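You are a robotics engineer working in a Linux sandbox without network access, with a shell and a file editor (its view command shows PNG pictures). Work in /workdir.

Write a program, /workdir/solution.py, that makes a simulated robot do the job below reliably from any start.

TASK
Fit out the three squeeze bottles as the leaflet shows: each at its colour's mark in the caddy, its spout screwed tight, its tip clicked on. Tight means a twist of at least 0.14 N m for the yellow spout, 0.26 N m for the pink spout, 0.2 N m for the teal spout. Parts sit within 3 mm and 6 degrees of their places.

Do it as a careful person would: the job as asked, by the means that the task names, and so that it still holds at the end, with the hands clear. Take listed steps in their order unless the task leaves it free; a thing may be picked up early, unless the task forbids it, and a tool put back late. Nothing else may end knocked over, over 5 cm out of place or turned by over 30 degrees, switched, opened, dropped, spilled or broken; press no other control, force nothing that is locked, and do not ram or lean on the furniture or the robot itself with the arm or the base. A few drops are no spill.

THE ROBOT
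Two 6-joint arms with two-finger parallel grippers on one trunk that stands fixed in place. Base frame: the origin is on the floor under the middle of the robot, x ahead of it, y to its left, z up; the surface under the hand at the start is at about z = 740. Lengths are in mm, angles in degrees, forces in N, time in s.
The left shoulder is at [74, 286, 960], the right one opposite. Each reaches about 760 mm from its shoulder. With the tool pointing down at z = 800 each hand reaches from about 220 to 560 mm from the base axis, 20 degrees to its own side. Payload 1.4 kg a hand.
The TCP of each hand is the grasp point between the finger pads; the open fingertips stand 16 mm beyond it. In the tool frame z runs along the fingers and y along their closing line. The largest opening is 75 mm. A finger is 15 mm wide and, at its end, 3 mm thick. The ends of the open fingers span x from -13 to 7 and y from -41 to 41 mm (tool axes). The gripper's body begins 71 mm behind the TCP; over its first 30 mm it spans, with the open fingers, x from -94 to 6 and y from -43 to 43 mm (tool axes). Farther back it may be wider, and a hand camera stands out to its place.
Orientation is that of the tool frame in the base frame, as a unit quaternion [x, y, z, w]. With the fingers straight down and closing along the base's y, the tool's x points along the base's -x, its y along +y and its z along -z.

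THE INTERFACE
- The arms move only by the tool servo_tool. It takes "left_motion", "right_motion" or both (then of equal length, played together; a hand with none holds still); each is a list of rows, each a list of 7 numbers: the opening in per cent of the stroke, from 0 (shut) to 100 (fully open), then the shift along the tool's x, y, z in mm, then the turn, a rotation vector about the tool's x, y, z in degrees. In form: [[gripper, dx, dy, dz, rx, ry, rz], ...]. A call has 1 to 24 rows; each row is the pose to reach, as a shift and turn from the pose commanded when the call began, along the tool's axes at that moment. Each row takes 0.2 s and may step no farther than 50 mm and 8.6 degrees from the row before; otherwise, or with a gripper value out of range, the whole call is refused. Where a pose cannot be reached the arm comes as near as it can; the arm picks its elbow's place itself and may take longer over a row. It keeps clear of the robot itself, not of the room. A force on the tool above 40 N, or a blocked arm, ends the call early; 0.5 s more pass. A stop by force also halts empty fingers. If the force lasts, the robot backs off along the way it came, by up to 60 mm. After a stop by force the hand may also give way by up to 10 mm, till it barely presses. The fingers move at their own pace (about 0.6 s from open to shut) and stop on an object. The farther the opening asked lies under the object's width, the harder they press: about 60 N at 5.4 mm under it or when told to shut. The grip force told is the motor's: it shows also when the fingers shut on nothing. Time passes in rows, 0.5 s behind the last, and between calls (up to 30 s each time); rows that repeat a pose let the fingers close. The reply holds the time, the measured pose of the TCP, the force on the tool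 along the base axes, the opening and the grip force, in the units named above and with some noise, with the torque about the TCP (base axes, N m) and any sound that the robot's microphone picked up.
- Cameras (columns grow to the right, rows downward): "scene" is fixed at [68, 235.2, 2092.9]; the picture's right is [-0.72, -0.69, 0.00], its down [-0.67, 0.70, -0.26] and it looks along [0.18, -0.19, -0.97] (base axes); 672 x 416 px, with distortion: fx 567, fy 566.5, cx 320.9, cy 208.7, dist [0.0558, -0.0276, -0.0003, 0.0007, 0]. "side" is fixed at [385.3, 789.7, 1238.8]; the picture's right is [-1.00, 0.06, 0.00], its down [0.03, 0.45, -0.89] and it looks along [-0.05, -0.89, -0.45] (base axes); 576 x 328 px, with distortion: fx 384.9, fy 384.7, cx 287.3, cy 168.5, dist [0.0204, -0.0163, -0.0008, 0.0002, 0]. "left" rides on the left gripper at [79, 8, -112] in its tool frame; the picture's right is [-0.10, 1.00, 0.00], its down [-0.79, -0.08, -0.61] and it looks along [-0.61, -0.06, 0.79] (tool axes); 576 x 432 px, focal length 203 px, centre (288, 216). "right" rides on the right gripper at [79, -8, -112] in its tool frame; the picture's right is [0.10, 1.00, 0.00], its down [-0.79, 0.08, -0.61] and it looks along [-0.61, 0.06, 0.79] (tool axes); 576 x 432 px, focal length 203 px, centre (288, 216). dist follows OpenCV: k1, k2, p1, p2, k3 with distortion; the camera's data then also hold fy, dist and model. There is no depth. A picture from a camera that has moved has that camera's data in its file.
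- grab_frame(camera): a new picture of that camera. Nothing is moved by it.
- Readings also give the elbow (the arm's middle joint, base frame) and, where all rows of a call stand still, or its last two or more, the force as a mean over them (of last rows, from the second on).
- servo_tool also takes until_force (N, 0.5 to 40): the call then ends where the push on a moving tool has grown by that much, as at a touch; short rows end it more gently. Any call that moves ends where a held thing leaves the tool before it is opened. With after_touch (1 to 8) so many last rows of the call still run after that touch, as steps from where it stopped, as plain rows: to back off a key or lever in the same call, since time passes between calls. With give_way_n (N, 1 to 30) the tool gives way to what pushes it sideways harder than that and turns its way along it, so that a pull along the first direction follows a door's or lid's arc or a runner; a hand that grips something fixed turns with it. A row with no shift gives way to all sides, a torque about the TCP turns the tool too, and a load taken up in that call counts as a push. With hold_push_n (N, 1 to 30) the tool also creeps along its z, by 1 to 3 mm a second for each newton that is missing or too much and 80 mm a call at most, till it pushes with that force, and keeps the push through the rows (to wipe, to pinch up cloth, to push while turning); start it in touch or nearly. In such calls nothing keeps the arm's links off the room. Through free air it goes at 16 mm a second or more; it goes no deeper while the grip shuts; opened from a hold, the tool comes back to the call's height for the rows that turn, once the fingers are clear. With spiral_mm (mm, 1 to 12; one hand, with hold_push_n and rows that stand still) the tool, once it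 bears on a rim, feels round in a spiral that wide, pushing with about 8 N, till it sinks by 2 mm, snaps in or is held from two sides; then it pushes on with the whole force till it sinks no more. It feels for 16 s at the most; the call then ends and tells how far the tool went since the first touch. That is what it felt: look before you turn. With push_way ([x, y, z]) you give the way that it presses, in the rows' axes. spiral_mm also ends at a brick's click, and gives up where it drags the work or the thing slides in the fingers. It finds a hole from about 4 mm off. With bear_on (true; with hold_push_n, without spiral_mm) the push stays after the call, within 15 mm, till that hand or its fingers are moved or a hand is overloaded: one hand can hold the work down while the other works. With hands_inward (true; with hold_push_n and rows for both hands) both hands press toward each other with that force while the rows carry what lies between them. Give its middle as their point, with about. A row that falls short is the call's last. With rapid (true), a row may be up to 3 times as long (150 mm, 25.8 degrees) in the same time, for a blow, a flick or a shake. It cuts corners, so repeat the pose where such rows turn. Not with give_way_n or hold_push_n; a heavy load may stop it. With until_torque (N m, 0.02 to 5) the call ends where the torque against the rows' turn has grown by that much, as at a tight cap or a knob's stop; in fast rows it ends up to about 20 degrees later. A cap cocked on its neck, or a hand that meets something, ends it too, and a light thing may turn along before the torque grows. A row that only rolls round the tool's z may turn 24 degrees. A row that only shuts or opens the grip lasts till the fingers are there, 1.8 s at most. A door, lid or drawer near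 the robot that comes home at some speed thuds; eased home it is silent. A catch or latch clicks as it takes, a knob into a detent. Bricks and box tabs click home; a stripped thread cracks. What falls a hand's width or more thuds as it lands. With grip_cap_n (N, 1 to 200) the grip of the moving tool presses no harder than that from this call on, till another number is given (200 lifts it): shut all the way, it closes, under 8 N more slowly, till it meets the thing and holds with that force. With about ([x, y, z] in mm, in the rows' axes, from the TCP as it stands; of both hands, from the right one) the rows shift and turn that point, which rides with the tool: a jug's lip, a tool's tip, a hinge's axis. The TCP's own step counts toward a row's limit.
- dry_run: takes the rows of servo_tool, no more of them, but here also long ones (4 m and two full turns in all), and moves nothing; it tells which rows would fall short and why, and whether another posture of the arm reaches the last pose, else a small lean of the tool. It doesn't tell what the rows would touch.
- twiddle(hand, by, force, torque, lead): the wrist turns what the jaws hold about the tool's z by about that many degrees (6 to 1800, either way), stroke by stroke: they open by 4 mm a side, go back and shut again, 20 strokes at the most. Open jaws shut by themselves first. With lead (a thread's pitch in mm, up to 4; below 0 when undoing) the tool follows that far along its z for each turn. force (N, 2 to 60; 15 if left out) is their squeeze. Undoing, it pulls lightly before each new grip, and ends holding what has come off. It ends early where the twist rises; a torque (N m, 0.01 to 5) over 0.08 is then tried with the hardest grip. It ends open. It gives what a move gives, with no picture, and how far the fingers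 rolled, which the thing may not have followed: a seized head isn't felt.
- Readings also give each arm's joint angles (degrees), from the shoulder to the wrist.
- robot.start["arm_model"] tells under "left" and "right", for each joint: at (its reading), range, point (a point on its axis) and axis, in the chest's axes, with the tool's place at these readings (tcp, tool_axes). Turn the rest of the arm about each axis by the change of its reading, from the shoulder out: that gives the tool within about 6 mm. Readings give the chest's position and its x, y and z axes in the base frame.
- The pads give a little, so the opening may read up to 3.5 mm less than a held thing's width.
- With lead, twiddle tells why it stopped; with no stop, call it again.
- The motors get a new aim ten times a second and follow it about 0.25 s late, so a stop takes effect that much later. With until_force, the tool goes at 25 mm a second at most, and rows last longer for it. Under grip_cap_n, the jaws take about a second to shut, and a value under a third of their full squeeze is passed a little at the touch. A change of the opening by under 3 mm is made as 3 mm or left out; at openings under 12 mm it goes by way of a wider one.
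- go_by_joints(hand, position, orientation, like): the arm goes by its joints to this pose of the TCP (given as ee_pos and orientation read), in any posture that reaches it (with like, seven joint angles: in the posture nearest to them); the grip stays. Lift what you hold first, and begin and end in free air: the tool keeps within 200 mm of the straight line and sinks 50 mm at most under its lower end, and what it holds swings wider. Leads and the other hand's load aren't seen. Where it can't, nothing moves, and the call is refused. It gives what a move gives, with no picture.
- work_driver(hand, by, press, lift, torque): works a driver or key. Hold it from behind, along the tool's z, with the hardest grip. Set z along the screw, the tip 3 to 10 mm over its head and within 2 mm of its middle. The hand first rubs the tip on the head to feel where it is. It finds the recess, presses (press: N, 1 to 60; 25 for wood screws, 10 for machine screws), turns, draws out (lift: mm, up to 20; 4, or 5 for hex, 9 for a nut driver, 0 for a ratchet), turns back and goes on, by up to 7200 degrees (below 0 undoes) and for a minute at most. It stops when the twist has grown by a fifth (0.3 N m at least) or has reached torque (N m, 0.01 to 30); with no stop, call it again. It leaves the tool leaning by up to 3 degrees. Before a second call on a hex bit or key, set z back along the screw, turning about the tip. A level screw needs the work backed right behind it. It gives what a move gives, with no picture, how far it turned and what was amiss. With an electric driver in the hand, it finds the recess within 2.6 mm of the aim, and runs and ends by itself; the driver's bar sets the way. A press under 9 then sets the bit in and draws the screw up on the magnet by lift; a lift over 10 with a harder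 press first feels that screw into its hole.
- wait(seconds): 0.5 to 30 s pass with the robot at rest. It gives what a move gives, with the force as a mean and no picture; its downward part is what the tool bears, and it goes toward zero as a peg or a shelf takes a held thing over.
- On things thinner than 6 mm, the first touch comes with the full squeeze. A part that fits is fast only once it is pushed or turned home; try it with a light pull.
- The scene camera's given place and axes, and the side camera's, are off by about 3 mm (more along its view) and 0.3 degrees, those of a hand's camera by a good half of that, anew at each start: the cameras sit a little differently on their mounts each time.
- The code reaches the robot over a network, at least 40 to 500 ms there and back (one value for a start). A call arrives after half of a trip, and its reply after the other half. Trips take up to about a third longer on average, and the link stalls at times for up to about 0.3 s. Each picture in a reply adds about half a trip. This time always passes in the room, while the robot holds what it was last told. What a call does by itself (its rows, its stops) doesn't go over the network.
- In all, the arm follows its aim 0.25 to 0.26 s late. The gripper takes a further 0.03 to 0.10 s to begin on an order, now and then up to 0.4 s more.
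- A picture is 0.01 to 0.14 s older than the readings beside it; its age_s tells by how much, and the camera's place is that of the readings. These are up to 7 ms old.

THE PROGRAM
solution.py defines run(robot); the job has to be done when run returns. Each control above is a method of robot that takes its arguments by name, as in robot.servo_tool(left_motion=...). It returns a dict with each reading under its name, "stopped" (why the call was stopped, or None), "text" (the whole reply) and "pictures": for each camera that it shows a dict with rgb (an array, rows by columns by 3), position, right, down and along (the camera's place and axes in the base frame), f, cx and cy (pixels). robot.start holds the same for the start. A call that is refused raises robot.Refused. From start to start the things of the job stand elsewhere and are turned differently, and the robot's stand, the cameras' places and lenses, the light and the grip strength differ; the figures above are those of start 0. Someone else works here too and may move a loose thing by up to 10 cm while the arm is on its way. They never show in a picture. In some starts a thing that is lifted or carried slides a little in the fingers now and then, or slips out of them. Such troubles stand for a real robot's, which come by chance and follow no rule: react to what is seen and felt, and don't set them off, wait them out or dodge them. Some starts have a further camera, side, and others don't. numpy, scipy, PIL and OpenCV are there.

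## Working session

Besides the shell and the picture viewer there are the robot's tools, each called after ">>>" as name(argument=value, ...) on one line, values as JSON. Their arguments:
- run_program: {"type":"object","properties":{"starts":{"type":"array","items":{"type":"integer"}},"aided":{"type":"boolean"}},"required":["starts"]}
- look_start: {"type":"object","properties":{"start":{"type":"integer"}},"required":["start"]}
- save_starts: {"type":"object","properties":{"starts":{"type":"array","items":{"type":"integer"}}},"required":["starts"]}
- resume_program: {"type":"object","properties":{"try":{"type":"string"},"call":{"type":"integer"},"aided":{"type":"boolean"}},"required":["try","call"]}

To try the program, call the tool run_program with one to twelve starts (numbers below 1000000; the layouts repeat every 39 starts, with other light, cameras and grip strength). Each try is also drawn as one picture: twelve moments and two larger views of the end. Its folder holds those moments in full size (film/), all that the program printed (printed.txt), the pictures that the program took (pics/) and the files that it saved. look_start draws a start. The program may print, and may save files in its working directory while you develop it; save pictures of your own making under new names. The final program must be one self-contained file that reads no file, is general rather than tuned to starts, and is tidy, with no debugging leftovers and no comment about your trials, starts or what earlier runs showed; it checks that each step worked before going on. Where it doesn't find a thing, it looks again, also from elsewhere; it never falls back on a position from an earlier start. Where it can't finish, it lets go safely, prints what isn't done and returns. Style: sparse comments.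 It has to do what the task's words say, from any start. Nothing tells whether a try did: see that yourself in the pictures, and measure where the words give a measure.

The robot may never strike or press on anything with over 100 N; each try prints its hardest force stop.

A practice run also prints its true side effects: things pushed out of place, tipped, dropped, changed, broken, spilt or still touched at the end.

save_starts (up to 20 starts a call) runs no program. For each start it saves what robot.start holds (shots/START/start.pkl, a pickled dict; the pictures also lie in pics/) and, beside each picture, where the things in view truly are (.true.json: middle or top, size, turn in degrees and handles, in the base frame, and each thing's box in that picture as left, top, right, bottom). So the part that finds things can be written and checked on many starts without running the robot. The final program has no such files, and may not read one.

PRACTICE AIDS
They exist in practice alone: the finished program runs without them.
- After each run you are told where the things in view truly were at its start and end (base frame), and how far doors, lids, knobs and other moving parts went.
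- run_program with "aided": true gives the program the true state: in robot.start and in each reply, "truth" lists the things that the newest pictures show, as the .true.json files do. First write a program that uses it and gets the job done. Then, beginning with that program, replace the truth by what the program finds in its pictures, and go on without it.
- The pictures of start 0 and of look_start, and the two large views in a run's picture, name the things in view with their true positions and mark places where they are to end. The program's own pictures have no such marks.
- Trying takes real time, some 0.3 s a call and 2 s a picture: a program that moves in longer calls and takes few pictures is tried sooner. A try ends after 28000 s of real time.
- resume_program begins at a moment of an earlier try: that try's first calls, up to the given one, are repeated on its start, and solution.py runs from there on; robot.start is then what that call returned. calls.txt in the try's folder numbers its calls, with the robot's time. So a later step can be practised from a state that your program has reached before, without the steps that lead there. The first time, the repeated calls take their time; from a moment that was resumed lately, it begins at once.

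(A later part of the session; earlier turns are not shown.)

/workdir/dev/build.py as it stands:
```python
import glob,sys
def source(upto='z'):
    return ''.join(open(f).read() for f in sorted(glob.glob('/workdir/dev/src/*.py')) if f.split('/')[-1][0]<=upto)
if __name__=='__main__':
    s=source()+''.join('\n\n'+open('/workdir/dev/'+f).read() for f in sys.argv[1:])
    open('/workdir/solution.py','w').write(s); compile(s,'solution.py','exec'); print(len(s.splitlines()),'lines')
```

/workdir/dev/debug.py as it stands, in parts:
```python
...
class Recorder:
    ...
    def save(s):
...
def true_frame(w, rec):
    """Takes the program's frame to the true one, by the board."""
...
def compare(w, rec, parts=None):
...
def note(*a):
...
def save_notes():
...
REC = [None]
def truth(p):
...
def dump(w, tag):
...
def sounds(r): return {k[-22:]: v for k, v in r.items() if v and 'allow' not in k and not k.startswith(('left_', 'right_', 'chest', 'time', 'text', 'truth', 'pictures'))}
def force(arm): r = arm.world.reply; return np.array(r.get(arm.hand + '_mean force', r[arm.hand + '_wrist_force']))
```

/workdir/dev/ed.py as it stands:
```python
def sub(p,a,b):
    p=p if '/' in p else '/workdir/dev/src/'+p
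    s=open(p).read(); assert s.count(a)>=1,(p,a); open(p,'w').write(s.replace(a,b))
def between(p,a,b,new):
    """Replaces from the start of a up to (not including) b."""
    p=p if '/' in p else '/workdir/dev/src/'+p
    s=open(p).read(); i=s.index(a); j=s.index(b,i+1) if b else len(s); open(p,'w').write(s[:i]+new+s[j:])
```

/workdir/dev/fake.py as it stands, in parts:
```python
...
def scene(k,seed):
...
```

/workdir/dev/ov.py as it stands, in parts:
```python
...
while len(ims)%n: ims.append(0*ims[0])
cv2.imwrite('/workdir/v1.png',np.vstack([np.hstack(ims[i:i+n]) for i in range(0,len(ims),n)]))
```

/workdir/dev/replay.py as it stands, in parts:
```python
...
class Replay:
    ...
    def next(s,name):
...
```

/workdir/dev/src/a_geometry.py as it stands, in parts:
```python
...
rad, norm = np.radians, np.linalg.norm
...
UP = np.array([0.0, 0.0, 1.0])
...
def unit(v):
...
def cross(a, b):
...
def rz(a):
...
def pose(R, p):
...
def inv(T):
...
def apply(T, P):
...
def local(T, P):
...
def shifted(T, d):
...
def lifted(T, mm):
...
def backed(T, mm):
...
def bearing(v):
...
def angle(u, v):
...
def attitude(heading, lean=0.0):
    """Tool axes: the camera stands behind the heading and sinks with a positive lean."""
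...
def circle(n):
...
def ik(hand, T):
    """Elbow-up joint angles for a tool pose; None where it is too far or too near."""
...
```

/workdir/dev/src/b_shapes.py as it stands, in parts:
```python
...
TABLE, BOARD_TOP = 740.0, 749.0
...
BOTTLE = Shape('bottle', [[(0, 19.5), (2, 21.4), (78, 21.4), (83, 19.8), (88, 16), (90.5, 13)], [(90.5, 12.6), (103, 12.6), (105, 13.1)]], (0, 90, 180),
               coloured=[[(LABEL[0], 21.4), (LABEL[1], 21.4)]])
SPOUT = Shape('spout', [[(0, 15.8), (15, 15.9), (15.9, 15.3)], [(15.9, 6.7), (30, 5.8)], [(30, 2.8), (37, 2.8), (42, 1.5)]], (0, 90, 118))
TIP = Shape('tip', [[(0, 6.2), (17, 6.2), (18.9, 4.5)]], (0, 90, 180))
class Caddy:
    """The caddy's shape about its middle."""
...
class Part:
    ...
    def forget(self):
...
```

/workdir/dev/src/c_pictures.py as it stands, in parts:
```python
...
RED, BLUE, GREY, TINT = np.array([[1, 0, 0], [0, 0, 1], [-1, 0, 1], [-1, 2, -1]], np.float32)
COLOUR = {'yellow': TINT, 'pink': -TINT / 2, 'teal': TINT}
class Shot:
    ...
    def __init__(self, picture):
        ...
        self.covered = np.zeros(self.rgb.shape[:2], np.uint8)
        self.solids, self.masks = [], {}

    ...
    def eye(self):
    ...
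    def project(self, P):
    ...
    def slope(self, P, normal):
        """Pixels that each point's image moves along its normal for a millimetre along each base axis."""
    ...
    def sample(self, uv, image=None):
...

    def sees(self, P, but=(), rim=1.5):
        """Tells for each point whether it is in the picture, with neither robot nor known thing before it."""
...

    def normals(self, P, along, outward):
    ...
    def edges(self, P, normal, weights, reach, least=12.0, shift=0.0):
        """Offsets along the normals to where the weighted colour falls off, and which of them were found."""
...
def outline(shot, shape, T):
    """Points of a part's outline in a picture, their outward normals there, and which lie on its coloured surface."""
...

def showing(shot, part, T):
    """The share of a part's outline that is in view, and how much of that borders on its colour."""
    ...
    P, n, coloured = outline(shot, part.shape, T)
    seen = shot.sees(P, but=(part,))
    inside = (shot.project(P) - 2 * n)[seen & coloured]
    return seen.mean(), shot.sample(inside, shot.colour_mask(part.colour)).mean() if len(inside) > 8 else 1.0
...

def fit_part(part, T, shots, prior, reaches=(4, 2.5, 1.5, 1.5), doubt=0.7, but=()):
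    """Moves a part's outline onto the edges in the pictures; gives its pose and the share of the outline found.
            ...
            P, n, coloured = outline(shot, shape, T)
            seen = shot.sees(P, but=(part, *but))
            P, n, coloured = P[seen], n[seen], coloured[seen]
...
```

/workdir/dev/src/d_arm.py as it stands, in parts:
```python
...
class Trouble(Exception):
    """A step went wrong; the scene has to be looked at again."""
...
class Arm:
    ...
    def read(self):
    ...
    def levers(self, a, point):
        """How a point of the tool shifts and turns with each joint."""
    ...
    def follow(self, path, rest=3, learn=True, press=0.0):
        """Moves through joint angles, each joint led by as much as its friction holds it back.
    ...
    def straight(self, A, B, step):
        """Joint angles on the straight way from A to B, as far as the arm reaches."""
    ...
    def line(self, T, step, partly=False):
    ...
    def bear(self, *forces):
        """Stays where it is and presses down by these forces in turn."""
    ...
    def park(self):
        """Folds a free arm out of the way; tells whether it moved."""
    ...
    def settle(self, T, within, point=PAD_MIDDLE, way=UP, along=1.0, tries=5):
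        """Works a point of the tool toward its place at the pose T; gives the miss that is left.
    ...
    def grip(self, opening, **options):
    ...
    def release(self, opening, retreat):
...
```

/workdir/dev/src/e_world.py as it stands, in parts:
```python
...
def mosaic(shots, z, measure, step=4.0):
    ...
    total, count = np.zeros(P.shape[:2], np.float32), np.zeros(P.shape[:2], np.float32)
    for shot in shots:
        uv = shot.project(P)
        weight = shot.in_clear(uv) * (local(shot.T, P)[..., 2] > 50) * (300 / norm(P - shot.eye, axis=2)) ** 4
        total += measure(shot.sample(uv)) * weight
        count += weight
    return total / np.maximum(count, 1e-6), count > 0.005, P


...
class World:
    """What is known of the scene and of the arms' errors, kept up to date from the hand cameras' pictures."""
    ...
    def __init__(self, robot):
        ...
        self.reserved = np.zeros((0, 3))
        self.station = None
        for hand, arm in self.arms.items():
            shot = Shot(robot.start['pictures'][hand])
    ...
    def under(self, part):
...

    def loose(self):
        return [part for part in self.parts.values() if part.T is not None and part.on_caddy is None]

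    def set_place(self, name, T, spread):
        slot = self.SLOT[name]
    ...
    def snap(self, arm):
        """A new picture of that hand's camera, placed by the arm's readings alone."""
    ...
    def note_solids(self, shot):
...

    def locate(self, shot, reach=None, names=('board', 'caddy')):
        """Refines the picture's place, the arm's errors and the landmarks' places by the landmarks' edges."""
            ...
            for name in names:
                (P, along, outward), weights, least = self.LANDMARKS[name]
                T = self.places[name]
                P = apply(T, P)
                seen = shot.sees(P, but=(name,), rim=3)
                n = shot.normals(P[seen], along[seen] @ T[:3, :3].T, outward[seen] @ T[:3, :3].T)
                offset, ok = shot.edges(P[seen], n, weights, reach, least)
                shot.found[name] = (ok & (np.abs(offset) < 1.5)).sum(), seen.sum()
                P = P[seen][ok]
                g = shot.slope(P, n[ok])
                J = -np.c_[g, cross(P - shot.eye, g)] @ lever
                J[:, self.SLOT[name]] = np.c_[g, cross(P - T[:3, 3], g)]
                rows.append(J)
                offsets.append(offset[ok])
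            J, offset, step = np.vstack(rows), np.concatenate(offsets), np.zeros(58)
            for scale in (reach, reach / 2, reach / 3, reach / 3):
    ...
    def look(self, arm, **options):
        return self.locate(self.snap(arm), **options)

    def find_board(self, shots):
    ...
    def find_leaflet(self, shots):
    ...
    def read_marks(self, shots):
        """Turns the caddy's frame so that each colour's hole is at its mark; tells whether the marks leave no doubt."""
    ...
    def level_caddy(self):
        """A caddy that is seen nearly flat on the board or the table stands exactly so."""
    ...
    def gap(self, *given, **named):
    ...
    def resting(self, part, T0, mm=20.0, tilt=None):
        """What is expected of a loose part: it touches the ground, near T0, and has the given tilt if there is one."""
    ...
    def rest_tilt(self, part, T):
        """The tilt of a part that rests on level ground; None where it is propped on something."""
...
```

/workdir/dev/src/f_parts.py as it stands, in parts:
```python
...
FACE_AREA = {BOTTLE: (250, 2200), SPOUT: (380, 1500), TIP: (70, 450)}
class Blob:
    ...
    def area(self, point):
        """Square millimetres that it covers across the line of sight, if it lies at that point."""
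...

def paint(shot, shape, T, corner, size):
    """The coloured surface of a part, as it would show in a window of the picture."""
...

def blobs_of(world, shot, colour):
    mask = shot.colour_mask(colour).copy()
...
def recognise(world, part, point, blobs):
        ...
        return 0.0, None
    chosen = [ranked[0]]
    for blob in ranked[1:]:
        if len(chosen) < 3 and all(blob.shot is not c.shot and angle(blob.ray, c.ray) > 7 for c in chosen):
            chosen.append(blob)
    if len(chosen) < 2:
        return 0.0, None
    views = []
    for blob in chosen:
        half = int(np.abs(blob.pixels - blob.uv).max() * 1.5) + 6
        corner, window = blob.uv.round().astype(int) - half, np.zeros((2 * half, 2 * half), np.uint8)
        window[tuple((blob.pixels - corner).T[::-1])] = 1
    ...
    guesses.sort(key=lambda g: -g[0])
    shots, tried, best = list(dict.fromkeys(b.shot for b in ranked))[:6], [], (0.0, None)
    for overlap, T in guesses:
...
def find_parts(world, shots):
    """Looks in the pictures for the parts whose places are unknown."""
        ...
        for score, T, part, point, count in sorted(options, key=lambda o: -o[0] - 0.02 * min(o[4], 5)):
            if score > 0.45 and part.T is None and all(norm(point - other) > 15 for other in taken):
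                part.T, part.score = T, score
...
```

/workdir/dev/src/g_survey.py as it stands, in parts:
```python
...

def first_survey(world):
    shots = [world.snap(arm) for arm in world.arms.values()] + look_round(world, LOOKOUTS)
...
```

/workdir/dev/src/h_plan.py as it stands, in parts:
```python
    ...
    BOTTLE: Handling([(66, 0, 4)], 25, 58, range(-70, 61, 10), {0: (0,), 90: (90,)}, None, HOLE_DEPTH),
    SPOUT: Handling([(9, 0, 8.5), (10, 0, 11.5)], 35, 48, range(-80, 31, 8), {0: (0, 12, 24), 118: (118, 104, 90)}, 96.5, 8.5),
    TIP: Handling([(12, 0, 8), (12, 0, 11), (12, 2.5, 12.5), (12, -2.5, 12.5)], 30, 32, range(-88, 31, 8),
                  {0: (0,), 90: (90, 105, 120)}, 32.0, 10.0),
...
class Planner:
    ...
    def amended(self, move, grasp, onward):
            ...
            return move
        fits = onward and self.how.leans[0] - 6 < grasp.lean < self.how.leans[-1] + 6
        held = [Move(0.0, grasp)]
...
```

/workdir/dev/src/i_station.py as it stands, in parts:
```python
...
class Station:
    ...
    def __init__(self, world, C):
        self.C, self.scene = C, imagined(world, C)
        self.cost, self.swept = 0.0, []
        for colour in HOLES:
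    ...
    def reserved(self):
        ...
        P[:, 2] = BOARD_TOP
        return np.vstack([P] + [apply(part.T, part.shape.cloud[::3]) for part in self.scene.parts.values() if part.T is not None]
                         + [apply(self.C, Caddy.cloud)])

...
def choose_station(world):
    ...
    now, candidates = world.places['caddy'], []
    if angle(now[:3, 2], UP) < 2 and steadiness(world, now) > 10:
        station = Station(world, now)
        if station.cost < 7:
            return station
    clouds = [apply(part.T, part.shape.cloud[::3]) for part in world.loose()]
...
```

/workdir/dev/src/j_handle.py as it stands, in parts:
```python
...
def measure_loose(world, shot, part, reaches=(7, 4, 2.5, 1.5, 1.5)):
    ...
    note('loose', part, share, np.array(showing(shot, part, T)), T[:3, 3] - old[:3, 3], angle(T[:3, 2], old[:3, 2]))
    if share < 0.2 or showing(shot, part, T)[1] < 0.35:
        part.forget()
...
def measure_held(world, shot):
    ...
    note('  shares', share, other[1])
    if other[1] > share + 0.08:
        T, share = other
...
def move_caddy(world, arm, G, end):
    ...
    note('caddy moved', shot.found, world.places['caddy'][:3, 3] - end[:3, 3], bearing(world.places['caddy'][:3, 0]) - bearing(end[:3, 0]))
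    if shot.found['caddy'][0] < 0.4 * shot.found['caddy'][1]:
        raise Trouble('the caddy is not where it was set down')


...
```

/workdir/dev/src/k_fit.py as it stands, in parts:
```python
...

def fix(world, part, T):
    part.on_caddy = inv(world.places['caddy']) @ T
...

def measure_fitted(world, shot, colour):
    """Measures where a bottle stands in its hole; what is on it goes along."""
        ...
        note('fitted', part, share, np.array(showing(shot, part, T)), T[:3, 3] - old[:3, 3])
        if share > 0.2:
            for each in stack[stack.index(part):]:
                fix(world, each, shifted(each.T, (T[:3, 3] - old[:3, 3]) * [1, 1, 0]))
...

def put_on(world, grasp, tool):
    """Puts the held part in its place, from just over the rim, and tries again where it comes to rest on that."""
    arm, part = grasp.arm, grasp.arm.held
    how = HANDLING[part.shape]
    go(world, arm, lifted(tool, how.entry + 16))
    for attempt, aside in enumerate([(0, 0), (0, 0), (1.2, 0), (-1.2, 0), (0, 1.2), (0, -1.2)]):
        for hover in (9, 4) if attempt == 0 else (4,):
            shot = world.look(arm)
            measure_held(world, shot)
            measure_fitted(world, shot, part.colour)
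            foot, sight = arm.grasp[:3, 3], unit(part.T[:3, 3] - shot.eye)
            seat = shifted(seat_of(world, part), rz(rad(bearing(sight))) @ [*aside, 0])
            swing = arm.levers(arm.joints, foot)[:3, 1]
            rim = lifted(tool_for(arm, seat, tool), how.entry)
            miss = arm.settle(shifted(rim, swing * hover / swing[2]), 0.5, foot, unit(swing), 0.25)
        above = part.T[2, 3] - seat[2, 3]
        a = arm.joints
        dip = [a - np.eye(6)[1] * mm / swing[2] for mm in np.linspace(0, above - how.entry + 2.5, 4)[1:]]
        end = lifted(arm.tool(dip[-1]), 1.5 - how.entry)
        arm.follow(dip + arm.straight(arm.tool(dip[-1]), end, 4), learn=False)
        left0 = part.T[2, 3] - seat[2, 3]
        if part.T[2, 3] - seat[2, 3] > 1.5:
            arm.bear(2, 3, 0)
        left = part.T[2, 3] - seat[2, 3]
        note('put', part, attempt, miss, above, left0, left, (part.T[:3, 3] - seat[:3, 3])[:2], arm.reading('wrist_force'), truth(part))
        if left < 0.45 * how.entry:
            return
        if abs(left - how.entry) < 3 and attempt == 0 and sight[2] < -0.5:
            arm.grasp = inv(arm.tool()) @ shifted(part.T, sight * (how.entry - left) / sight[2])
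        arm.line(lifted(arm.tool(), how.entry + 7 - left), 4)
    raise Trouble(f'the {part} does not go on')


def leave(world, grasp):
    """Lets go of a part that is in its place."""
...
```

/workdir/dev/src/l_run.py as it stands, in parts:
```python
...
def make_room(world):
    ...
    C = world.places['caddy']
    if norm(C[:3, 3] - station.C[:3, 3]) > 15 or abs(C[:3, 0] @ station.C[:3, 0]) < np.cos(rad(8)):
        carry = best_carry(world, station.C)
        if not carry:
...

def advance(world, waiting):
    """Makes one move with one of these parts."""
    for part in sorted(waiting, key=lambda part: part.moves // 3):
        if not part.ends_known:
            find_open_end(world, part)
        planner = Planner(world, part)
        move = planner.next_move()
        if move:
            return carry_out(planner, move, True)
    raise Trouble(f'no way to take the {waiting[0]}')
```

```bash
cd /workdir/dev; cat > p1.py <<'EOF'
from ed import *
import re
# paint moves to the picture section
s=open('src/f_parts.py').read()
i=s.index('def paint(');j=s.index('def blobs_of(')
paint=s[i:j]; open('src/f_parts.py','w').write(s[:i]+s[j:])
sub('c_pictures.py','def showing(shot, part, T):', paint+'''def in_view(shot, part, P, n):
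    """Which points of a part's outline are seen, and not against something of its own colour."""
    seen = shot.sees(P, but=(part,))
    for other, T in shot.solids:
        if other not in ('caddy', part) and other.colour == part.colour and local(shot.T, T[:3, 3])[2] > 60 and len(P):
            seen &= shot.sample(shot.project(P) + 2 * n, paint(shot, other.shape, T, 0, shot.size)) == 0
    return seen


def showing(shot, part, T):''')
sub('c_pictures.py','''    seen = shot.sees(P, but=(part,))
    inside =''','''    seen = in_view(shot, part, P, n)
    inside =''')
sub('c_pictures.py','seen = shot.sees(P, but=(part, *but))','seen = in_view(shot, part, P, n)')
sub('c_pictures.py','doubt=0.7, but=()):','doubt=0.7):')
sub('c_pictures.py','''    def sees(self, P''','''    def belies(self, name):
        found, seen = self.found.get(name, (0, 0))
        return seen > 50 and found < 0.25 * seen

    def sees(self, P''')
sub('c_pictures.py','self.solids, self.masks = [], {}','self.solids, self.masks, self.found = [], {}, {}')
sub('e_world.py','''        return self.locate(self.snap(arm), **options)
''','''        before = self.errors.copy(), self.spread.copy(), dict(self.places)
        shot = self.locate(self.snap(arm), **options)
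        if shot.belies('caddy'):
            self.errors[:], self.spread, self.places = before
            raise Trouble('the caddy is not where it was')
        return shot
''')
sub('e_world.py','''        self.station = None
''','''        self.station, self.marks_read = None, False
''')
sub('e_world.py','''    def loose(self):''','''    def fitted(self):
        return [part for part in self.parts.values() if part.on_caddy is not None]

    def loose(self):''')
sub('j_handle.py','''    if shot.found['caddy'][0] < 0.4 * shot.found['caddy'][1]:
        raise Trouble('the caddy is not where it was set down')
''','')
sub('j_handle.py','if share < 0.2 or showing(shot, part, T)[1] < 0.35:','if share < 0.2 or share < 0.4 and showing(shot, part, T)[1] < 0.35:')
sub('j_handle.py','if other[1] > share + 0.08:','if other[1] > share + 0.12:')
sub('h_plan.py','35, 48, range(-80, 31, 8)','60, 48, (-80, -72, -64, -8, 0, 8, 16, 24)')
sub('h_plan.py','30, 32, range(-88, 31, 8),','30, 32, (-88, -80, -72, -64, -56, -8, 0, 8, 16, 24),')
sub('h_plan.py','fits = onward and self.how.leans[0] - 6 < grasp.lean < self.how.leans[-1] + 6','fits = onward and np.abs(np.subtract(self.how.leans, grasp.lean)).min() < 6')

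between('g_survey.py','def first_survey',None,'''def find_furniture(world, shots):
    world.find_board(shots)
    for shot in shots + shots:
        world.locate(shot)
    world.find_leaflet(shots)


def find_caddy(world, shots):
    """Finds the caddy anew, unless the pictures show it where it was."""
    if world.places['caddy'] is not None:
        for shot in shots:
            world.locate(shot, names=('board',))
        if np.mean([shot.confirms('caddy') for shot in shots]) > 0.4:
            return
    world.station, world.marks_read = None, False
    world.find_caddy(shots)
    for shot in shots + shots:
        world.locate(shot, reach=8)
    world.level_caddy()


def confirmed(shots, part, T):
    """How much of a part's outline at T borders on its colour; 0.5 where the pictures hardly show that place."""
    seen, coloured = np.transpose([showing(shot, part, T) for shot in shots])
    weights = np.maximum(seen - 0.2, 0) / [norm(shot.eye - T[:3, 3]) ** 2 / 250 ** 2 for shot in shots]
    return (weights @ coloured + 0.05) / (weights.sum() + 0.1)


def check_parts(world, shots):
    """Forgets the parts that are not where they were, and notes those that have come into their places."""
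    for part in world.parts.values():
        supported = part.shape is BOTTLE or world.under(part).on_caddy is not None
        if part.T is not None and part.on_caddy is None:
            part.T, _ = fit_part(part, part.T, shots, world.resting(part, part.T, 3, world.rest_tilt(part, part.T)), (3, 2, 1.5))
        if part.T is not None: note('  check', part, confirmed(shots, part, part.T))
        if part.T is not None and (confirmed(shots, part, part.T) < 0.35 or part.on_caddy is not None and not supported):
            part.forget()
        if part.T is None and supported and confirmed(shots, part, seat_of(world, part)) > 0.6:
            world.fix(part, seat_of(world, part))
        for shot in shots:
            world.note_solids(shot)


def survey(world):
    """Looks round till everything is found."""
    shots = [world.snap(arm) for arm in world.arms.values()]
    for lookouts in LOOKOUTS, FURTHER_LOOKOUTS:
        shots += look_round(world, lookouts)
        if world.places['board'] is None:
            find_furniture(world, shots)
        find_caddy(world, shots)
        for shot in shots:
            world.locate(shot, reach=4)
        world.marks_read = world.marks_read or world.read_marks(shots)
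        check_parts(world, shots)
        find_parts(world, shots)
        missing = [str(part) for part in world.parts.values() if part.T is None] + ['caddy\\'s marks'] * (not world.marks_read)
        note('SURVEY', missing, compare(world, REC[0]) if REC[0] and REC[0].truth else '')
        if not missing:
            return
    print('Not found:', ', '.join(missing))
''')
sub('g_survey.py','''        for shot in shots:
            world.locate(shot, names=('board',))
        if np.mean([shot.confirms('caddy') for shot in shots]) > 0.4:
            return
''','''        for shot in shots:
            world.locate(shot, names=('board',))
        found, seen = np.sum([world.edges_found(shot, 'caddy') for shot in shots], 0)
        note('  caddy check', found, seen)
        if found > 0.3 * seen:
            return
''')
sub('e_world.py','''                (P, along, outward), weights, least = self.LANDMARKS[name]
                T = self.places[name]
                P = apply(T, P)
                seen = shot.sees(P, but=(name,), rim=3)
                n = shot.normals(P[seen], along[seen] @ T[:3, :3].T, outward[seen] @ T[:3, :3].T)
                offset, ok = shot.edges(P[seen], n, weights, reach, least)
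                shot.found[name] = (ok & (np.abs(offset) < 1.5)).sum(), seen.sum()
                P = P[seen][ok]
                g = shot.slope(P, n[ok])
                J = -np.c_[g, cross(P - shot.eye, g)] @ lever
                J[:, self.SLOT[name]] = np.c_[g, cross(P - T[:3, 3], g)]
                rows.append(J)
                offsets.append(offset[ok])
''','''                P, n, offset = self.landmark_edges(shot, name, reach)
                g = shot.slope(P, n)
                J = -np.c_[g, cross(P - shot.eye, g)] @ lever
                J[:, self.SLOT[name]] = np.c_[g, cross(P - self.places[name][:3, 3], g)]
                rows.append(J)
                offsets.append(offset)
''')
sub('e_world.py','''    def locate(self, shot''','''    def landmark_edges(self, shot, name, reach):
        """The points of a landmark near which the picture has an edge, with their normals and offsets."""
        (P, along, outward), weights, least = self.LANDMARKS[name]
        T = self.places[name]
        P = apply(T, P)
        seen = shot.sees(P, but=(name,), rim=3)
        n = shot.normals(P[seen], along[seen] @ T[:3, :3].T, outward[seen] @ T[:3, :3].T)
        offset, ok = shot.edges(P[seen], n, weights, reach, least)
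        shot.found[name] = (ok & (np.abs(offset) < 1.5)).sum(), seen.sum()
        return P[seen][ok], n[ok], offset[ok]

    def locate(self, shot''')
sub('g_survey.py','''            world.locate(shot, names=('board',))
        found, seen = np.sum([world.edges_found(shot, 'caddy') for shot in shots], 0)
''','''            world.landmark_edges(world.locate(shot, names=('board',)), 'caddy', 3)
        found, seen = np.sum([shot.found['caddy'] for shot in shots], 0)
''')
between('k_fit.py','def fix(','def measure_fitted','')
sub('e_world.py','''    def set_place(self''','''    def fix(self, part, T):
        part.T, part.on_caddy = T, inv(self.places['caddy']) @ T

    def set_place(self''')
sub('k_fit.py','fix(world, ','world.fix(')
EOF
python p1.py; grep -n "fix(" src/*.py; cat t20.py
```

```text
src/e_world.py:111:    def fix(self, part, T):
src/g_survey.py:67:            world.fix(part, seat_of(world, part))
src/k_fit.py:17:                world.fix(each, shifted(each.T, (T[:3, 3] - old[:3, 3]) * [1, 1, 0]))
src/k_fit.py:58:    world.fix(part, seat_of(world, part))
src/k_fit.py:113:        world.fix(spout, lifted(bottle.T, max(HANDLING[SPOUT].seat - spout.turn / 120, SPOUT_HOME)))
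from replay import *
def feed(run,count=12):
    """World with the first pictures of a log, whatever moves lay between."""
    R=Replay(run);w=World(R);shots=[]
    while R.i<len(R.L) and len(shots)<count:
        n,k,_=R.L[R.i]
        if n=='grab_frame': shots.append(w.snap(w.arms[k['camera']]))
        else: w.reply=R.next(n)
    for n,k,r in R.L:
        if n=='grab_frame' :
            for t in r.get('truth',[]): R.truth.setdefault(t['name'],t)
    return R,w,shots
def surveyed(run,count=12):
    R,w,shots=feed(run,count)
    import replay
    w.snap=lambda arm:None;it=iter(shots[:2]);w.snap=lambda arm:next(it);replay.look_round=lambda w,l:shots[2:]
    t0=time.time();_,sure=first_survey(w);del w.snap
    return R,w,shots,sure,time.time()-t0
if __name__=='__main__':
  for run in sys.argv[1:]:
    R,w,shots,sure,t=surveyed(run);print(run,sure,round(t),compare(w,R).replace('yellow ','y').replace('pink ','p').replace('teal ','t'))
```

```bash
cd /workdir/dev; cat > p2.py <<'EOF'
from ed import *
between('l_run.py','def advance(',None,'''def advance(world, waiting):
    """Makes one move with one of these parts."""
    for part in sorted(waiting, key=lambda part: part.moves // 3):
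        if part.T is None or part.moves > 8:
            continue
        if not part.ends_known:
            find_open_end(world, part)
        planner = Planner(world, part)
        move = planner.next_move()
        if move:
            return carry_out(planner, move, True)
    raise Trouble(f'no way to take the {waiting[0]}')


def work(world):
    """Goes on with the job from where it stands, in the leaflet's order."""
    if not world.marks_read:
        raise Trouble('the marks on the caddy cannot be read')
    make_room(world)
    for shape, finish in (BOTTLE, None), (SPOUT, screw_tight), (TIP, click_on):
        stage_mark(world, shape)
        while waiting := [part for part in world.parts.values() if part.shape is shape and not part.done]:
            placed = next((part for part in waiting if part.on_caddy is not None), None)
            if placed:
                finish and finish(world, placed)
                placed.done = True
                continue
            try:
                advance(world, waiting)
            except Shifted as trouble:
                note('SHIFTED', trouble)


def put_away(world, arm):
    """Sets down what a hand holds, at rest if there is a way, else as it lies in the fingers."""
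    part = arm.held
    arm.line(lifted(arm.tool(), 20), 6, partly=True)
    move = Planner(world, part).detour([Move(0.0, as_held(arm))], False)
    if move:
        return set_down(world, move.grasp, move.place)
    for lean, spot, heading in itertools.product((0, 20, -20), free_spots(world, part, [arm.hand], 8), range(-90, 91, 30)):
        tool = grounded(world, arm, pose(attitude(heading, lean), np.r_[spot, TABLE]))
        if room_at(world, arm, (tool, lifted(tool, 25)), (part, 'floor'), arm.width + 8) > ROOM:
            go(world, arm, lifted(tool, 25))
            arm.line(tool, 5)
            arm.held = None
            part.forget()
            return arm.release(arm.width + 10, 50)
    raise Trouble(f'no place to set the {part} down')


def let_go(world):
    """Frees both hands, the upper one first."""
    for arm in sorted(world.arms.values(), key=lambda arm: -arm.tool()[2, 3]):
        if arm.held and arm.grip(0) > 4:
            put_away(world, arm)
        elif arm.held or arm.steadies:
            if arm.held:
                arm.held.forget()
            arm.held = None
            arm.release(arm.width + 12, 45)
        elif world.gap(arm, arm.joints) < 15:
            arm.line(backed(arm.tool(), 40), 7, partly=True)


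def run(robot):
    world = World(robot)
    for _ in range(14):
        try:
            let_go(world)
            survey(world)
            if all(part.done for part in world.parts.values()):
                break
            work(world)
        except Trouble as trouble:
            print('Trouble:', trouble)
            trouble_mark(world, trouble)
    for step in (lambda: let_go(world)), *[arm.park for arm in world.arms.values()]:
        try:
            step()
        except Trouble as trouble:
            print('Trouble:', trouble)
    undone = [str(part) for part in world.parts.values() if not part.done]
    print('Not done: ' + ', '.join(undone) if undone else 'All three bottles are fitted out.')
''')
sub('l_run.py','''    if norm(C[:3, 3] - station.C[:3, 3]) > 15 or abs(C[:3, 0] @ station.C[:3, 0]) < np.cos(rad(8)):
''','''    if not world.fitted() and (norm(C[:3, 3] - station.C[:3, 3]) > 15 or abs(C[:3, 0] @ station.C[:3, 0]) < np.cos(rad(8))):
''')
sub('i_station.py','''    if angle(now[:3, 2], UP) < 2 and steadiness(world, now) > 10:
        station = Station(world, now)
        if station.cost < 7:
''','''    if world.fitted() or angle(now[:3, 2], UP) < 2 and steadiness(world, now) > 10:
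        station = Station(world, now)
        if world.fitted() or station.cost < 7:
''')
sub('i_station.py','self.cost, self.swept = 0.0, []','self.cost, self.swept = 0.0, [apply(C, Caddy.cloud)]')
sub('i_station.py','''        return np.vstack([P] + [apply(part.T, part.shape.cloud[::3]) for part in self.scene.parts.values() if part.T is not None]
                         + [apply(self.C, Caddy.cloud)])''','''        return np.vstack([P] + [apply(part.T, part.shape.cloud[::3]) for part in self.scene.parts.values() if part.T is not None])''')
between('k_fit.py','def put_on(','def leave(','''def put_on(world, grasp, tool):
    """Puts the held part in its place, from just over the rim, and tries again where it comes to rest on that."""
    arm, part = grasp.arm, grasp.arm.held
    how = HANDLING[part.shape]
    go(world, arm, lifted(tool, how.entry + 16))
    for attempt, aside in enumerate(ASIDES):
        for hover in (9, 4) if attempt == 0 else (4,):
            shot = world.look(arm)
            measure_held(world, shot)
            measure_fitted(world, shot, part.colour)
            foot, sight = arm.grasp[:3, 3], unit(part.T[:3, 3] - shot.eye)
            seat = shifted(seat_of(world, part), rz(rad(bearing(sight))) @ [*aside, 0])
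            swing = arm.levers(arm.joints, foot)[:3, 1]
            over = shifted(tool_for(arm, seat, tool), UP * how.entry + swing * hover / swing[2])
            if part.tilt > 2.5:
                arm.line(over, 5)
            miss = arm.settle(over, 0.5, foot, unit(swing), 0.25)
        above, tilt = part.T[2, 3] - seat[2, 3], part.tilt
        dip = [arm.joints - np.eye(6)[1] * mm / swing[2] for mm in np.linspace(0, above - how.entry + 2.5, 4)[1:]]
        end = lifted(arm.tool(dip[-1]), 1.5 - how.entry)
        arm.follow(dip + arm.straight(arm.tool(dip[-1]), end, 4), learn=False)
        left0 = part.T[2, 3] - seat[2, 3]
        if 1.5 < part.T[2, 3] - seat[2, 3] < how.entry - 1:
            arm.bear(2, 3, 0)
        left = part.T[2, 3] - seat[2, 3]
        world.snap(arm) and note('put', part, attempt, 'miss', miss, 'tilt', tilt, 'h', above, left0, left, (part.T[:3, 3] - seat[:3, 3])[:2], truth(part), truth(world.under(part)))
        if left < 0.45 * how.entry:
            return
        arm.line(lifted(arm.tool(), how.entry + 7 - left), 4)
    raise Trouble(f'the {part} does not go on')


''')
sub('k_fit.py','def measure_fitted(','''ASIDES = [(0, 0), (0, 0), (1.3, 0), (-1.3, 0), (0, 1.2), (0, -1.2), (2.6, 0), (-2.6, 0)]


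def measure_fitted(''')
sub('k_fit.py','''        if share > 0.2:
            for each''','''        if share > 0.2 and norm((T[:3, 3] - seat_of(world, part)[:3, 3])[:2]) < 4:
            for each''')
open('src/k_fit.py','a').write('''

def screw_tight(world, spout):
    if spout.turn < THREAD:
        spin_on(world, spout)
    tighten(world, spout)


def best_press(world, tip):
    """The grasp and tool's pose by which a tip is best pushed home, or None."""
    options = []
    for arm, lean in itertools.product(world.arms.values(), (0, 10, 20, 30, 40)):
        grasp = Grasp(arm, TIP, lean, PRESSING_GRIP)
        found = best_tool(world, grasp, tip, plumb(tip), range(0, 360, 10), 5, -6.0, 5.0)
        if found:
            options.append((found[0] + lean / 30, grasp, bearing(-found[1][:3, 0] if lean == 0 else found[1][:3, 2])))
    return min(options, key=lambda o: o[0], default=None)


PRESSING_GRIP = (12, 0, 9)
''')
EOF
python p2.py
cat >> debug.py <<'EOF'
def stage_mark(w, shape):
    if REC[0] and not any(p.on_caddy is not None for p in w.parts.values() if p.shape is shape): dump(w, shape.name)
def trouble_mark(w, t): note('TROUBLE', t, 'call', REC[0].base + len(REC[0].log) - 1, traceback.extract_tb(t.__traceback__)[-2].name); save_notes()
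EOF
cat > e5.py <<'EOF'
def tighten(w, s):
    c = s.colour; limit = {'pink': .45, 'teal': .38, 'yellow': 1.2}[c]; dump(w, 'spun_' + c)
    pr = best_pairing(w, c); b = w.parts[c, BOTTLE]; st = pr.stroke; H, T = pr.grasp.arm, st.grasp.arm
    note('PAIR', c, pr.cost, H.hand, pr.heading, pr.grasp.lean, st.grasp.lean, st.start, st.span)
    note('miss', reach_for(w, pr.grasp, b, pr.heading, HOLD_OPENING, HOLD_APPROACH)); grip_fitted(pr.grasp, b, 30)
    note('miss', reach_for(w, st.grasp, s, st.start, TURNING_OPENING, 48))
    def tell(tag):
        r = w.reply; lag = np.degrees(ik(T.hand, T.aim) - T.joints)
        head = (tag, 'Mz', r[T.hand + '_ft_torque'][2], r[H.hand + '_ft_torque'][2], 'lag', lag[[0, 4, 5]], 'hd %.1f %.1f' % (bearing(T.tool()[:3, 1]), bearing(H.tool()[:3, 1])), sounds(r) or '')
        w.snap(T); t = REC[0].truth; note(*head, *['%s %d t%d' % (np.array(t[n]['centre'], int), t[n]['yaw'], t[n]['tilt']) for n in (str(s), c + ' squeeze bottle')])
        return abs(r[T.hand + '_ft_torque'][2]), sounds(r)
    for k in range(8):
        grip_fitted(st.grasp, s, 60); tell('grip'); done = False
        path = turned(T, T.tool(), s, st.span)
        for a in path[1:]:
            T.follow([a], rest=2, learn=False)
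            m, snd = tell('step')
            if m > limit or snd: done = True; break
        T.bear(0); tell('relax')
        if done: break
        turn_back(st, s, st.start - st.span)
    T.release(46, 48); tell('off'); T.park(); H.release(HOLD_OPENING, HOLD_APPROACH)
def click_on(w, tip):
    dump(w, 'tip_' + tip.colour)
    _, grasp, heading = best_press(w, tip); arm = grasp.arm
    note('PRESS', arm.hand, grasp.lean, heading, reach_for(w, grasp, tip, heading, 24, 32), truth(tip), truth(w.under(tip)))
    grip_fitted(grasp, tip, 60); z0 = arm.tool()[:3, 3]
    for f in range(4, 41, 4):
        arm.bear(f - 2, f); r = w.reply; F = force(arm); w.snap(arm)
        note('press', f, arm.tool()[:3, 3] - z0, F.round(), arm.width, sounds(r), truth(tip), truth(w.under(tip)))
        if sounds(r): break
    arm.bear(f / 2, 0); arm.release(24, 32); w.look(arm); note('pressed', truth(tip), truth(w.under(tip)))
job = run
def run(robot):
    rec = Recorder(robot)
    try: job(rec)
    except Exception: note(traceback.format_exc()[-700:])
    finally: rec.save(); save_notes()
EOF
sed -i 's/for _ in range(14):/for _ in range(ROUNDS):/' src/l_run.py; echo "ROUNDS = 4" >> e5.py
sed -i 's/_,sure=first_survey(w)/survey(w);sure=w.marks_read/; s/replay.look_round=lambda w,l:shots\[2:\]/replay.look_round=lambda w,l:shots[2:] if l is LOOKOUTS else []/' t20.py
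python build.py debug.py e5.py; export OMP_NUM_THREADS=1; python t20.py 020_start2 008_start11 | cut -c1-700
```

```text
2400 lines
020_start2 True 17 pbottle: 0.65 [-0.1  0.4  0.3] t0/0 | ybottle: 0.59 [-0.4  0.3  0.4] t0/0 | tbottle: 0.69 [-0.8  0.3 -0.1] t90/90 | pspout: 0.76 [-0.   0.1 -0.6] t90/90 | yspout: 0.67 [-0.4 -1.2 -0.5] t90/90 | tspout: 0.59 [  8.7 -21.9  -2.9] t104/90 | ptip: 0.77 [ 0.3 -0.2 -0.3] t90/90 | ytip: 0.56 [-0.2 -0.3 -0.3] t0/0 | ttip: 0.68 [-1.2 -1.4 -0.1] t90/90 | caddy [-0.9 -0.  -0.5] yaw 0.0 t0/0
Not found: teal bottle
008_start11 True 15 pbottle: 0.48 [-0.6 -0.1  0.5] t0/0 | ybottle: 0.52 [-0.7 -1.4  0. ] t0/0 | tbottle: NOT FOUND | pspout: 0.70 [-0.8  0.3 -0.8] t90/90 | yspout: 0.60 [-0.9 -1.7 -1.3] t118/118 | tspout: 0.55 [-0.4 -0.9 -0.5] t98/90 | ptip: 0.68 [-0.2  0.2 -0.3] t90/88 | ytip: 0.56 [-2.5 -0.6 -0.3] t90/88 | ttip: 0.62 [-1.  -1.2 -0.1] t90/90 | caddy [-1.1 -0.1 -0.5] yaw 0.0 t0/0
```

```bash
cd /workdir/dev; python - <<'EOF'
from ed import *
sub('k_fit.py','bearing(-found[1][:3, 0] if lean == 0 else found[1][:3, 2])','bearing(found[1][:3, 1]) - 90')
EOF
for r in 020_start2 020_start16 019_start33; do echo $r; python mv.py $r "" 8 | cut -c1-110 | head -12; done; python build.py debug.py e5.py
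```

```text
020_start2
35 (was seen 34 ) teal tip [422.0, 45.0, 782.0] -52.0 87
37 (was seen 36 ) teal tip [316.0, -33.0, 770.0] 97.0 95
38 (was seen 37 ) teal tip [314.0, -42.0, 770.0] 106.0 96
40 (was seen 39 ) teal tip [320.0, -48.0, 754.0] 51.0 72
44 (was seen 43 ) teal tip [326.0, -49.0, 746.0] 90.0 90
60 (was seen 59 ) bottle caddy [494.0, 63.0, 788.0] -89.0 2
61 (was seen 60 ) bottle caddy [442.0, 88.0, 787.0] -158.0 2
63 (was seen 62 ) bottle caddy [439.0, 89.0, 768.0] -158.0 2
64 (was seen 63 ) bottle caddy [447.0, 83.0, 774.0] -156.0 1
79 (was seen 78 ) pink squeeze bottle [542.0, 307.0, 827.0] 134.0 0
81 (was seen 80 ) pink squeeze bottle [446.0, 82.0, 853.0] 96.0 0
83 (was seen 82 ) pink squeeze bottle [446.0, 83.0, 843.0] 96.0 1
020_start16
34 (was seen 33 ) bottle caddy [467.0, -20.0, 783.0] 132.0 3
35 (was seen 34 ) bottle caddy [425.0, -13.0, 785.0] 156.0 3
37 (was seen 36 ) bottle caddy [427.0, -12.0, 772.0] 156.0 2
57 (was seen 56 ) pink squeeze bottle [522.0, 237.0, 825.0] -52.0 1
59 (was seen 58 ) pink squeeze bottle [433.0, -13.0, 876.0] -82.0 3
60 (was seen 59 ) pink squeeze bottle [430.0, -10.0, 849.0] -82.0 1
66 (was seen 65 ) pink squeeze bottle [435.0, -16.0, 846.0] -80.0 1
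73 (was seen 72 ) pink squeeze bottle [430.0, -12.0, 810.0] -80.0 1
88 (was seen 87 ) yellow squeeze bottle [500.0, 147.0, 826.0] -174.0 0
90 (was seen 89 ) yellow squeeze bottle [486.0, -41.0, 851.0] 168.0 1
93 (was seen 92 ) yellow squeeze bottle [487.0, -41.0, 843.0] 168.0 0
102 (was seen 101 ) yellow squeeze bottle [485.0, -39.0, 830.0] 167.0 1
019_start33
36 (was seen 35 ) yellow tip [361.0, 45.0, 784.0] -90.0 1
38 (was seen 37 ) yellow tip [297.0, 148.0, 777.0] -119.0 1
40 (was seen 39 ) yellow tip [290.0, 152.0, 750.0] -119.0 1
42 (was seen 41 ) yellow tip [297.0, 148.0, 750.0] -120.0 1
59 (was seen 58 ) teal tip [345.0, 77.0, 781.0] 12.0 89
61 (was seen 60 ) teal tip [236.0, 101.0, 768.0] 90.0 89
63 (was seen 62 ) teal tip [230.0, 104.0, 748.0] 87.0 91
80 (was seen 79 ) bottle caddy [472.0, 159.0, 788.0] 98.0 5
81 (was seen 80 ) bottle caddy [410.0, 86.0, 786.0] 22.0 5
83 (was seen 82 ) bottle caddy [408.0, 87.0, 770.0] 22.0 4
102 (was seen 101 ) pink squeeze bottle [501.0, 358.0, 825.0] 103.0 0
104 (was seen 103 ) pink squeeze bottle [435.0, 111.0, 873.0] 57.0 4
2400 lines
```

```bash
cd /workdir/dev; grep -m1 "teal spout:" ../runs/020_start2/notes.txt | tr '|' '\n' | grep teal; python mv.py 020_start2 "teal spout" 2; python mv.py 020_start2 "teal" 2 | head -4; cat > t30.py <<'EOF'
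from t20 import *
import replay
R,w,shots,sure,t=surveyed(sys.argv[1]);pat=sys.argv[2]
print('\n'.join(n for n in replay.NOTES if pat in n and 'SURVEY' not in n))
p=[p for p in w.parts.values() if str(p)==pat][0];tr=R.truth[pat.replace('bottle','squeeze bottle')];c=apply(inv(true_frame(w,R)),tr['centre']);ims=[]
for s in shots:
    u,v=s.project(c)
    if not(0<u<576 and 0<v<432) or local(s.T,c)[2]<50: continue
    h=int(s.f*p.shape.span*1.5/local(s.T,c)[2])+4;k=200/(2*h)
    im=cv2.resize(cv2.getRectSubPix(s.rgb,(2*h,2*h),(float(u),float(v))),(200,200),interpolation=cv2.INTER_CUBIC)[...,::-1].clip(0,255).astype(np.uint8).copy()
    if p.T is not None:
        for q in (s.project(outline(s,p.shape,p.T)[0])-[u,v])*k+99.5: cv2.circle(im,tuple(q.round().astype(int)),1,(0,0,255),-1)
    ims.append(im)
while len(ims)%5: ims.append(0*ims[0])
cv2.imwrite('/workdir/v1.png',np.vstack([np.hstack(ims[i:i+5]) for i in range(0,len(ims),5)]))
EOF
OMP_NUM_THREADS=1 python t30.py 020_start2 "teal spout"
```

```text
 teal bottle: 0.68 [-0.7  0.2 -0.3] t90/90 
 teal spout: 0.64 [ 1.4 -0.  -1.4] t92/90 
 teal tip: 0.66 [-0.9 -1.1 -0.1] t90/90 
0 (was seen None ) teal spout [549.0, -115.0, 765.0] 108.0 90
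34 (was seen 33 ) teal spout [552.0, -115.0, 765.0] 19.0 90
0 (was seen None ) teal squeeze bottle [302.0, 309.0, 761.0] 91.0 90
0 (was seen None ) teal spout [549.0, -115.0, 765.0] 108.0 90
0 (was seen None ) teal tip [421.0, 45.0, 755.0] -58.0 90
34 (was seen 33 ) teal spout [552.0, -115.0, 765.0] 19.0 90
   cand teal spout 0.85 0.30 0.46 59.88
   cand teal spout 0.87 0.30 0.22 104.28
   cand teal spout 0.86 0.27 4.68 128.14
   cand teal spout 0.80 0.18 0.90 117.90
   cand teal spout 0.65 0.15 5.64 118.08
   cand teal spout 0.64 0.15 2.01 89.99
   cand teal spout 0.64 0.13 9.88 0.01
   cand teal spout 0.62 0.09 3.51 118.05
```

View /workdir/v1.png

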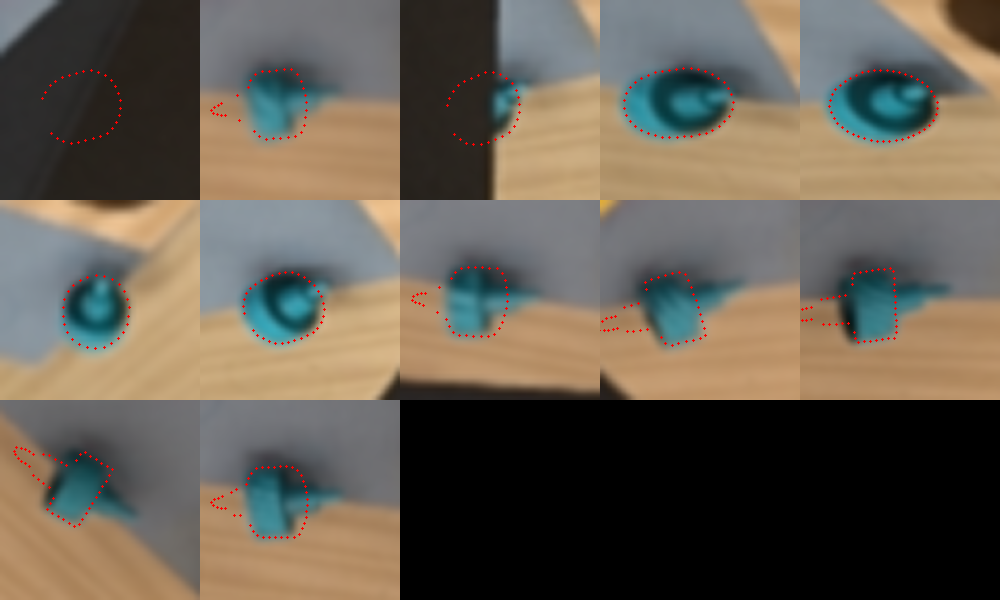

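```bash
cd /workdir/dev; python - <<'EOF'
from ed import *
between('f_parts.py','''    chosen = [ranked[0]]''','''    views = []''','''    chosen = [ranked[0]]
    while len(chosen) < 5:
        others = [b for b in ranked if all(b.shot is not c.shot for c in chosen) and b.area(point) > FACE_AREA[shape][0] / 2]
        novelty = [min(angle(b.ray, c.ray) for c in chosen) * len(b.pixels) ** 0.5 * (1 if b.whole else 0.15) for b in others]
        if not others or len(chosen) > 1 and max(novelty) < 60:
            break
        chosen.append(others[np.argmax(novelty)])
    if len(chosen) < 2:
        return 0.0, None
''')
sub('f_parts.py',"shots, tried, best = list(dict.fromkeys(b.shot for b in ranked))[:6]","shots, tried, best = list(dict.fromkeys(b.shot for b in chosen + ranked))[:7]")
EOF
export OMP_NUM_THREADS=1; python t30.py 020_start2 "teal spout"; python t30.py 008_start11 "teal bottle"; cp ../v1.png ../v2.png; python t30.py 008_start11 "pink bottle"
```

```text
   cand teal spout 0.86 0.40 1.00 89.94
   cand teal spout 0.79 0.30 0.51 51.20
   cand teal spout 0.78 0.30 1.54 128.19
   cand teal spout 0.72 0.20 3.73 120.67
   cand teal spout 0.66 0.12 4.48 118.06
   cand teal spout 0.65 0.10 9.75 0.01
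   cand teal spout 0.66 0.15 12.46 118.01
   cand teal spout 0.66 0.11 8.33 90.04
Not found: pink bottle, teal bottle
   cand teal bottle 0.55 0.05 24.56 96.29
   cand teal bottle 0.50 0.05 19.82 78.89
   cand teal bottle 0.52 0.04 25.12 91.79
   cand teal bottle 0.51 0.02 34.85 112.51
   cand teal bottle 0.67 0.20 0.56 0.04
   cand teal bottle 0.70 0.16 6.17 179.99
   cand teal bottle 0.61 0.17 4.07 0.12
   cand teal bottle 0.65 0.21 0.04 179.99
   cand teal bottle 0.68 0.20 0.91 0.04
   cand teal bottle 0.70 0.13 6.67 179.99
   cand teal bottle 0.61 0.17 4.08 0.07
   cand teal bottle 0.64 0.21 0.07 180.00
Not found: pink bottle, teal bottle
   cand pink bottle 0.56 0.07 16.27 69.52
   cand pink bottle 0.58 0.04 11.52 89.98
   cand pink bottle 0.60 0.05 5.28 89.92
   cand pink bottle 0.60 0.05 4.36 89.93
   cand pink bottle 0.62 0.19 1.11 0.09
   cand pink bottle 0.64 0.19 6.39 179.98
   cand pink bottle 0.62 0.25 0.39 0.14
   cand pink bottle 0.64 0.22 5.25 179.96
```

View /workdir/v2.png

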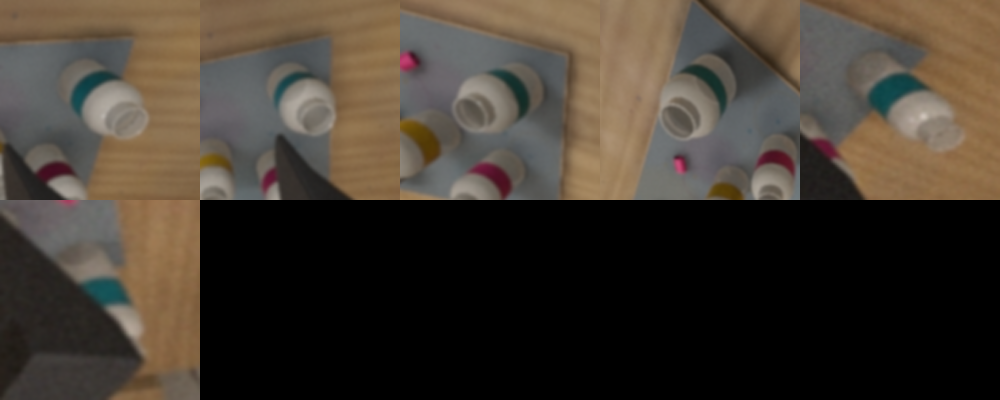

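```bash
cd /workdir/dev; sed -i 's/if score > 0.45 and/if score > 0.36 and/' src/f_parts.py; cat >> t30.py <<'EOF'
if len(sys.argv)>3:
    for s in shots:
        if showing(s,p,p.T)[0]<.3: continue
        P,n,col=outline(s,p.shape,p.T);v=in_view(s,p,P,n);P,n,col=P[v],n[v],col[v]
        off,ok=s.edges(P,n,np.where(col[:,None],COLOUR[p.colour],BLUE),2.5,8.)
        print('col %d ok %.2f off %.2f sd %.2f | body %d ok %.2f off %.2f sd %.2f'%(col.sum(),ok[col].mean(),np.median(off[col&ok]),off[col&ok].std(),(~col).sum(),ok[~col].mean(),np.median(off[~col&ok]) if (~col&ok).any() else 0,off[~col&ok].std()),np.round(showing(s,p,p.T),2))
EOF
export OMP_NUM_THREADS=1; python t30.py 008_start11 "teal bottle" 1 2>&1 | grep -v cand
```

```text
col 55 ok 0.44 off -0.52 sd 0.53 | body 92 ok 0.39 off 0.36 sd 0.68 [1.   0.76]
col 17 ok 0.12 off -1.23 sd 0.02 | body 46 ok 0.13 off -0.17 sd 0.70 [0.3 1. ]
col 39 ok 0.44 off -0.18 sd 0.56 | body 76 ok 0.50 off 0.36 sd 0.87 [1.   0.69]
col 51 ok 0.22 off -0.40 sd 0.63 | body 91 ok 0.36 off 0.20 sd 1.00 [1.   0.45]
col 50 ok 0.04 off -0.31 sd 1.42 | body 117 ok 0.46 off -0.16 sd 1.00 [1.   0.34]
col 66 ok 0.38 off -0.22 sd 0.48 | body 92 ok 0.45 off -0.00 sd 0.88 [1.   0.71]
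col 33 ok 0.24 off -0.32 sd 0.81 | body 37 ok 0.35 off -0.01 sd 0.55 [0.52 0.64]
```

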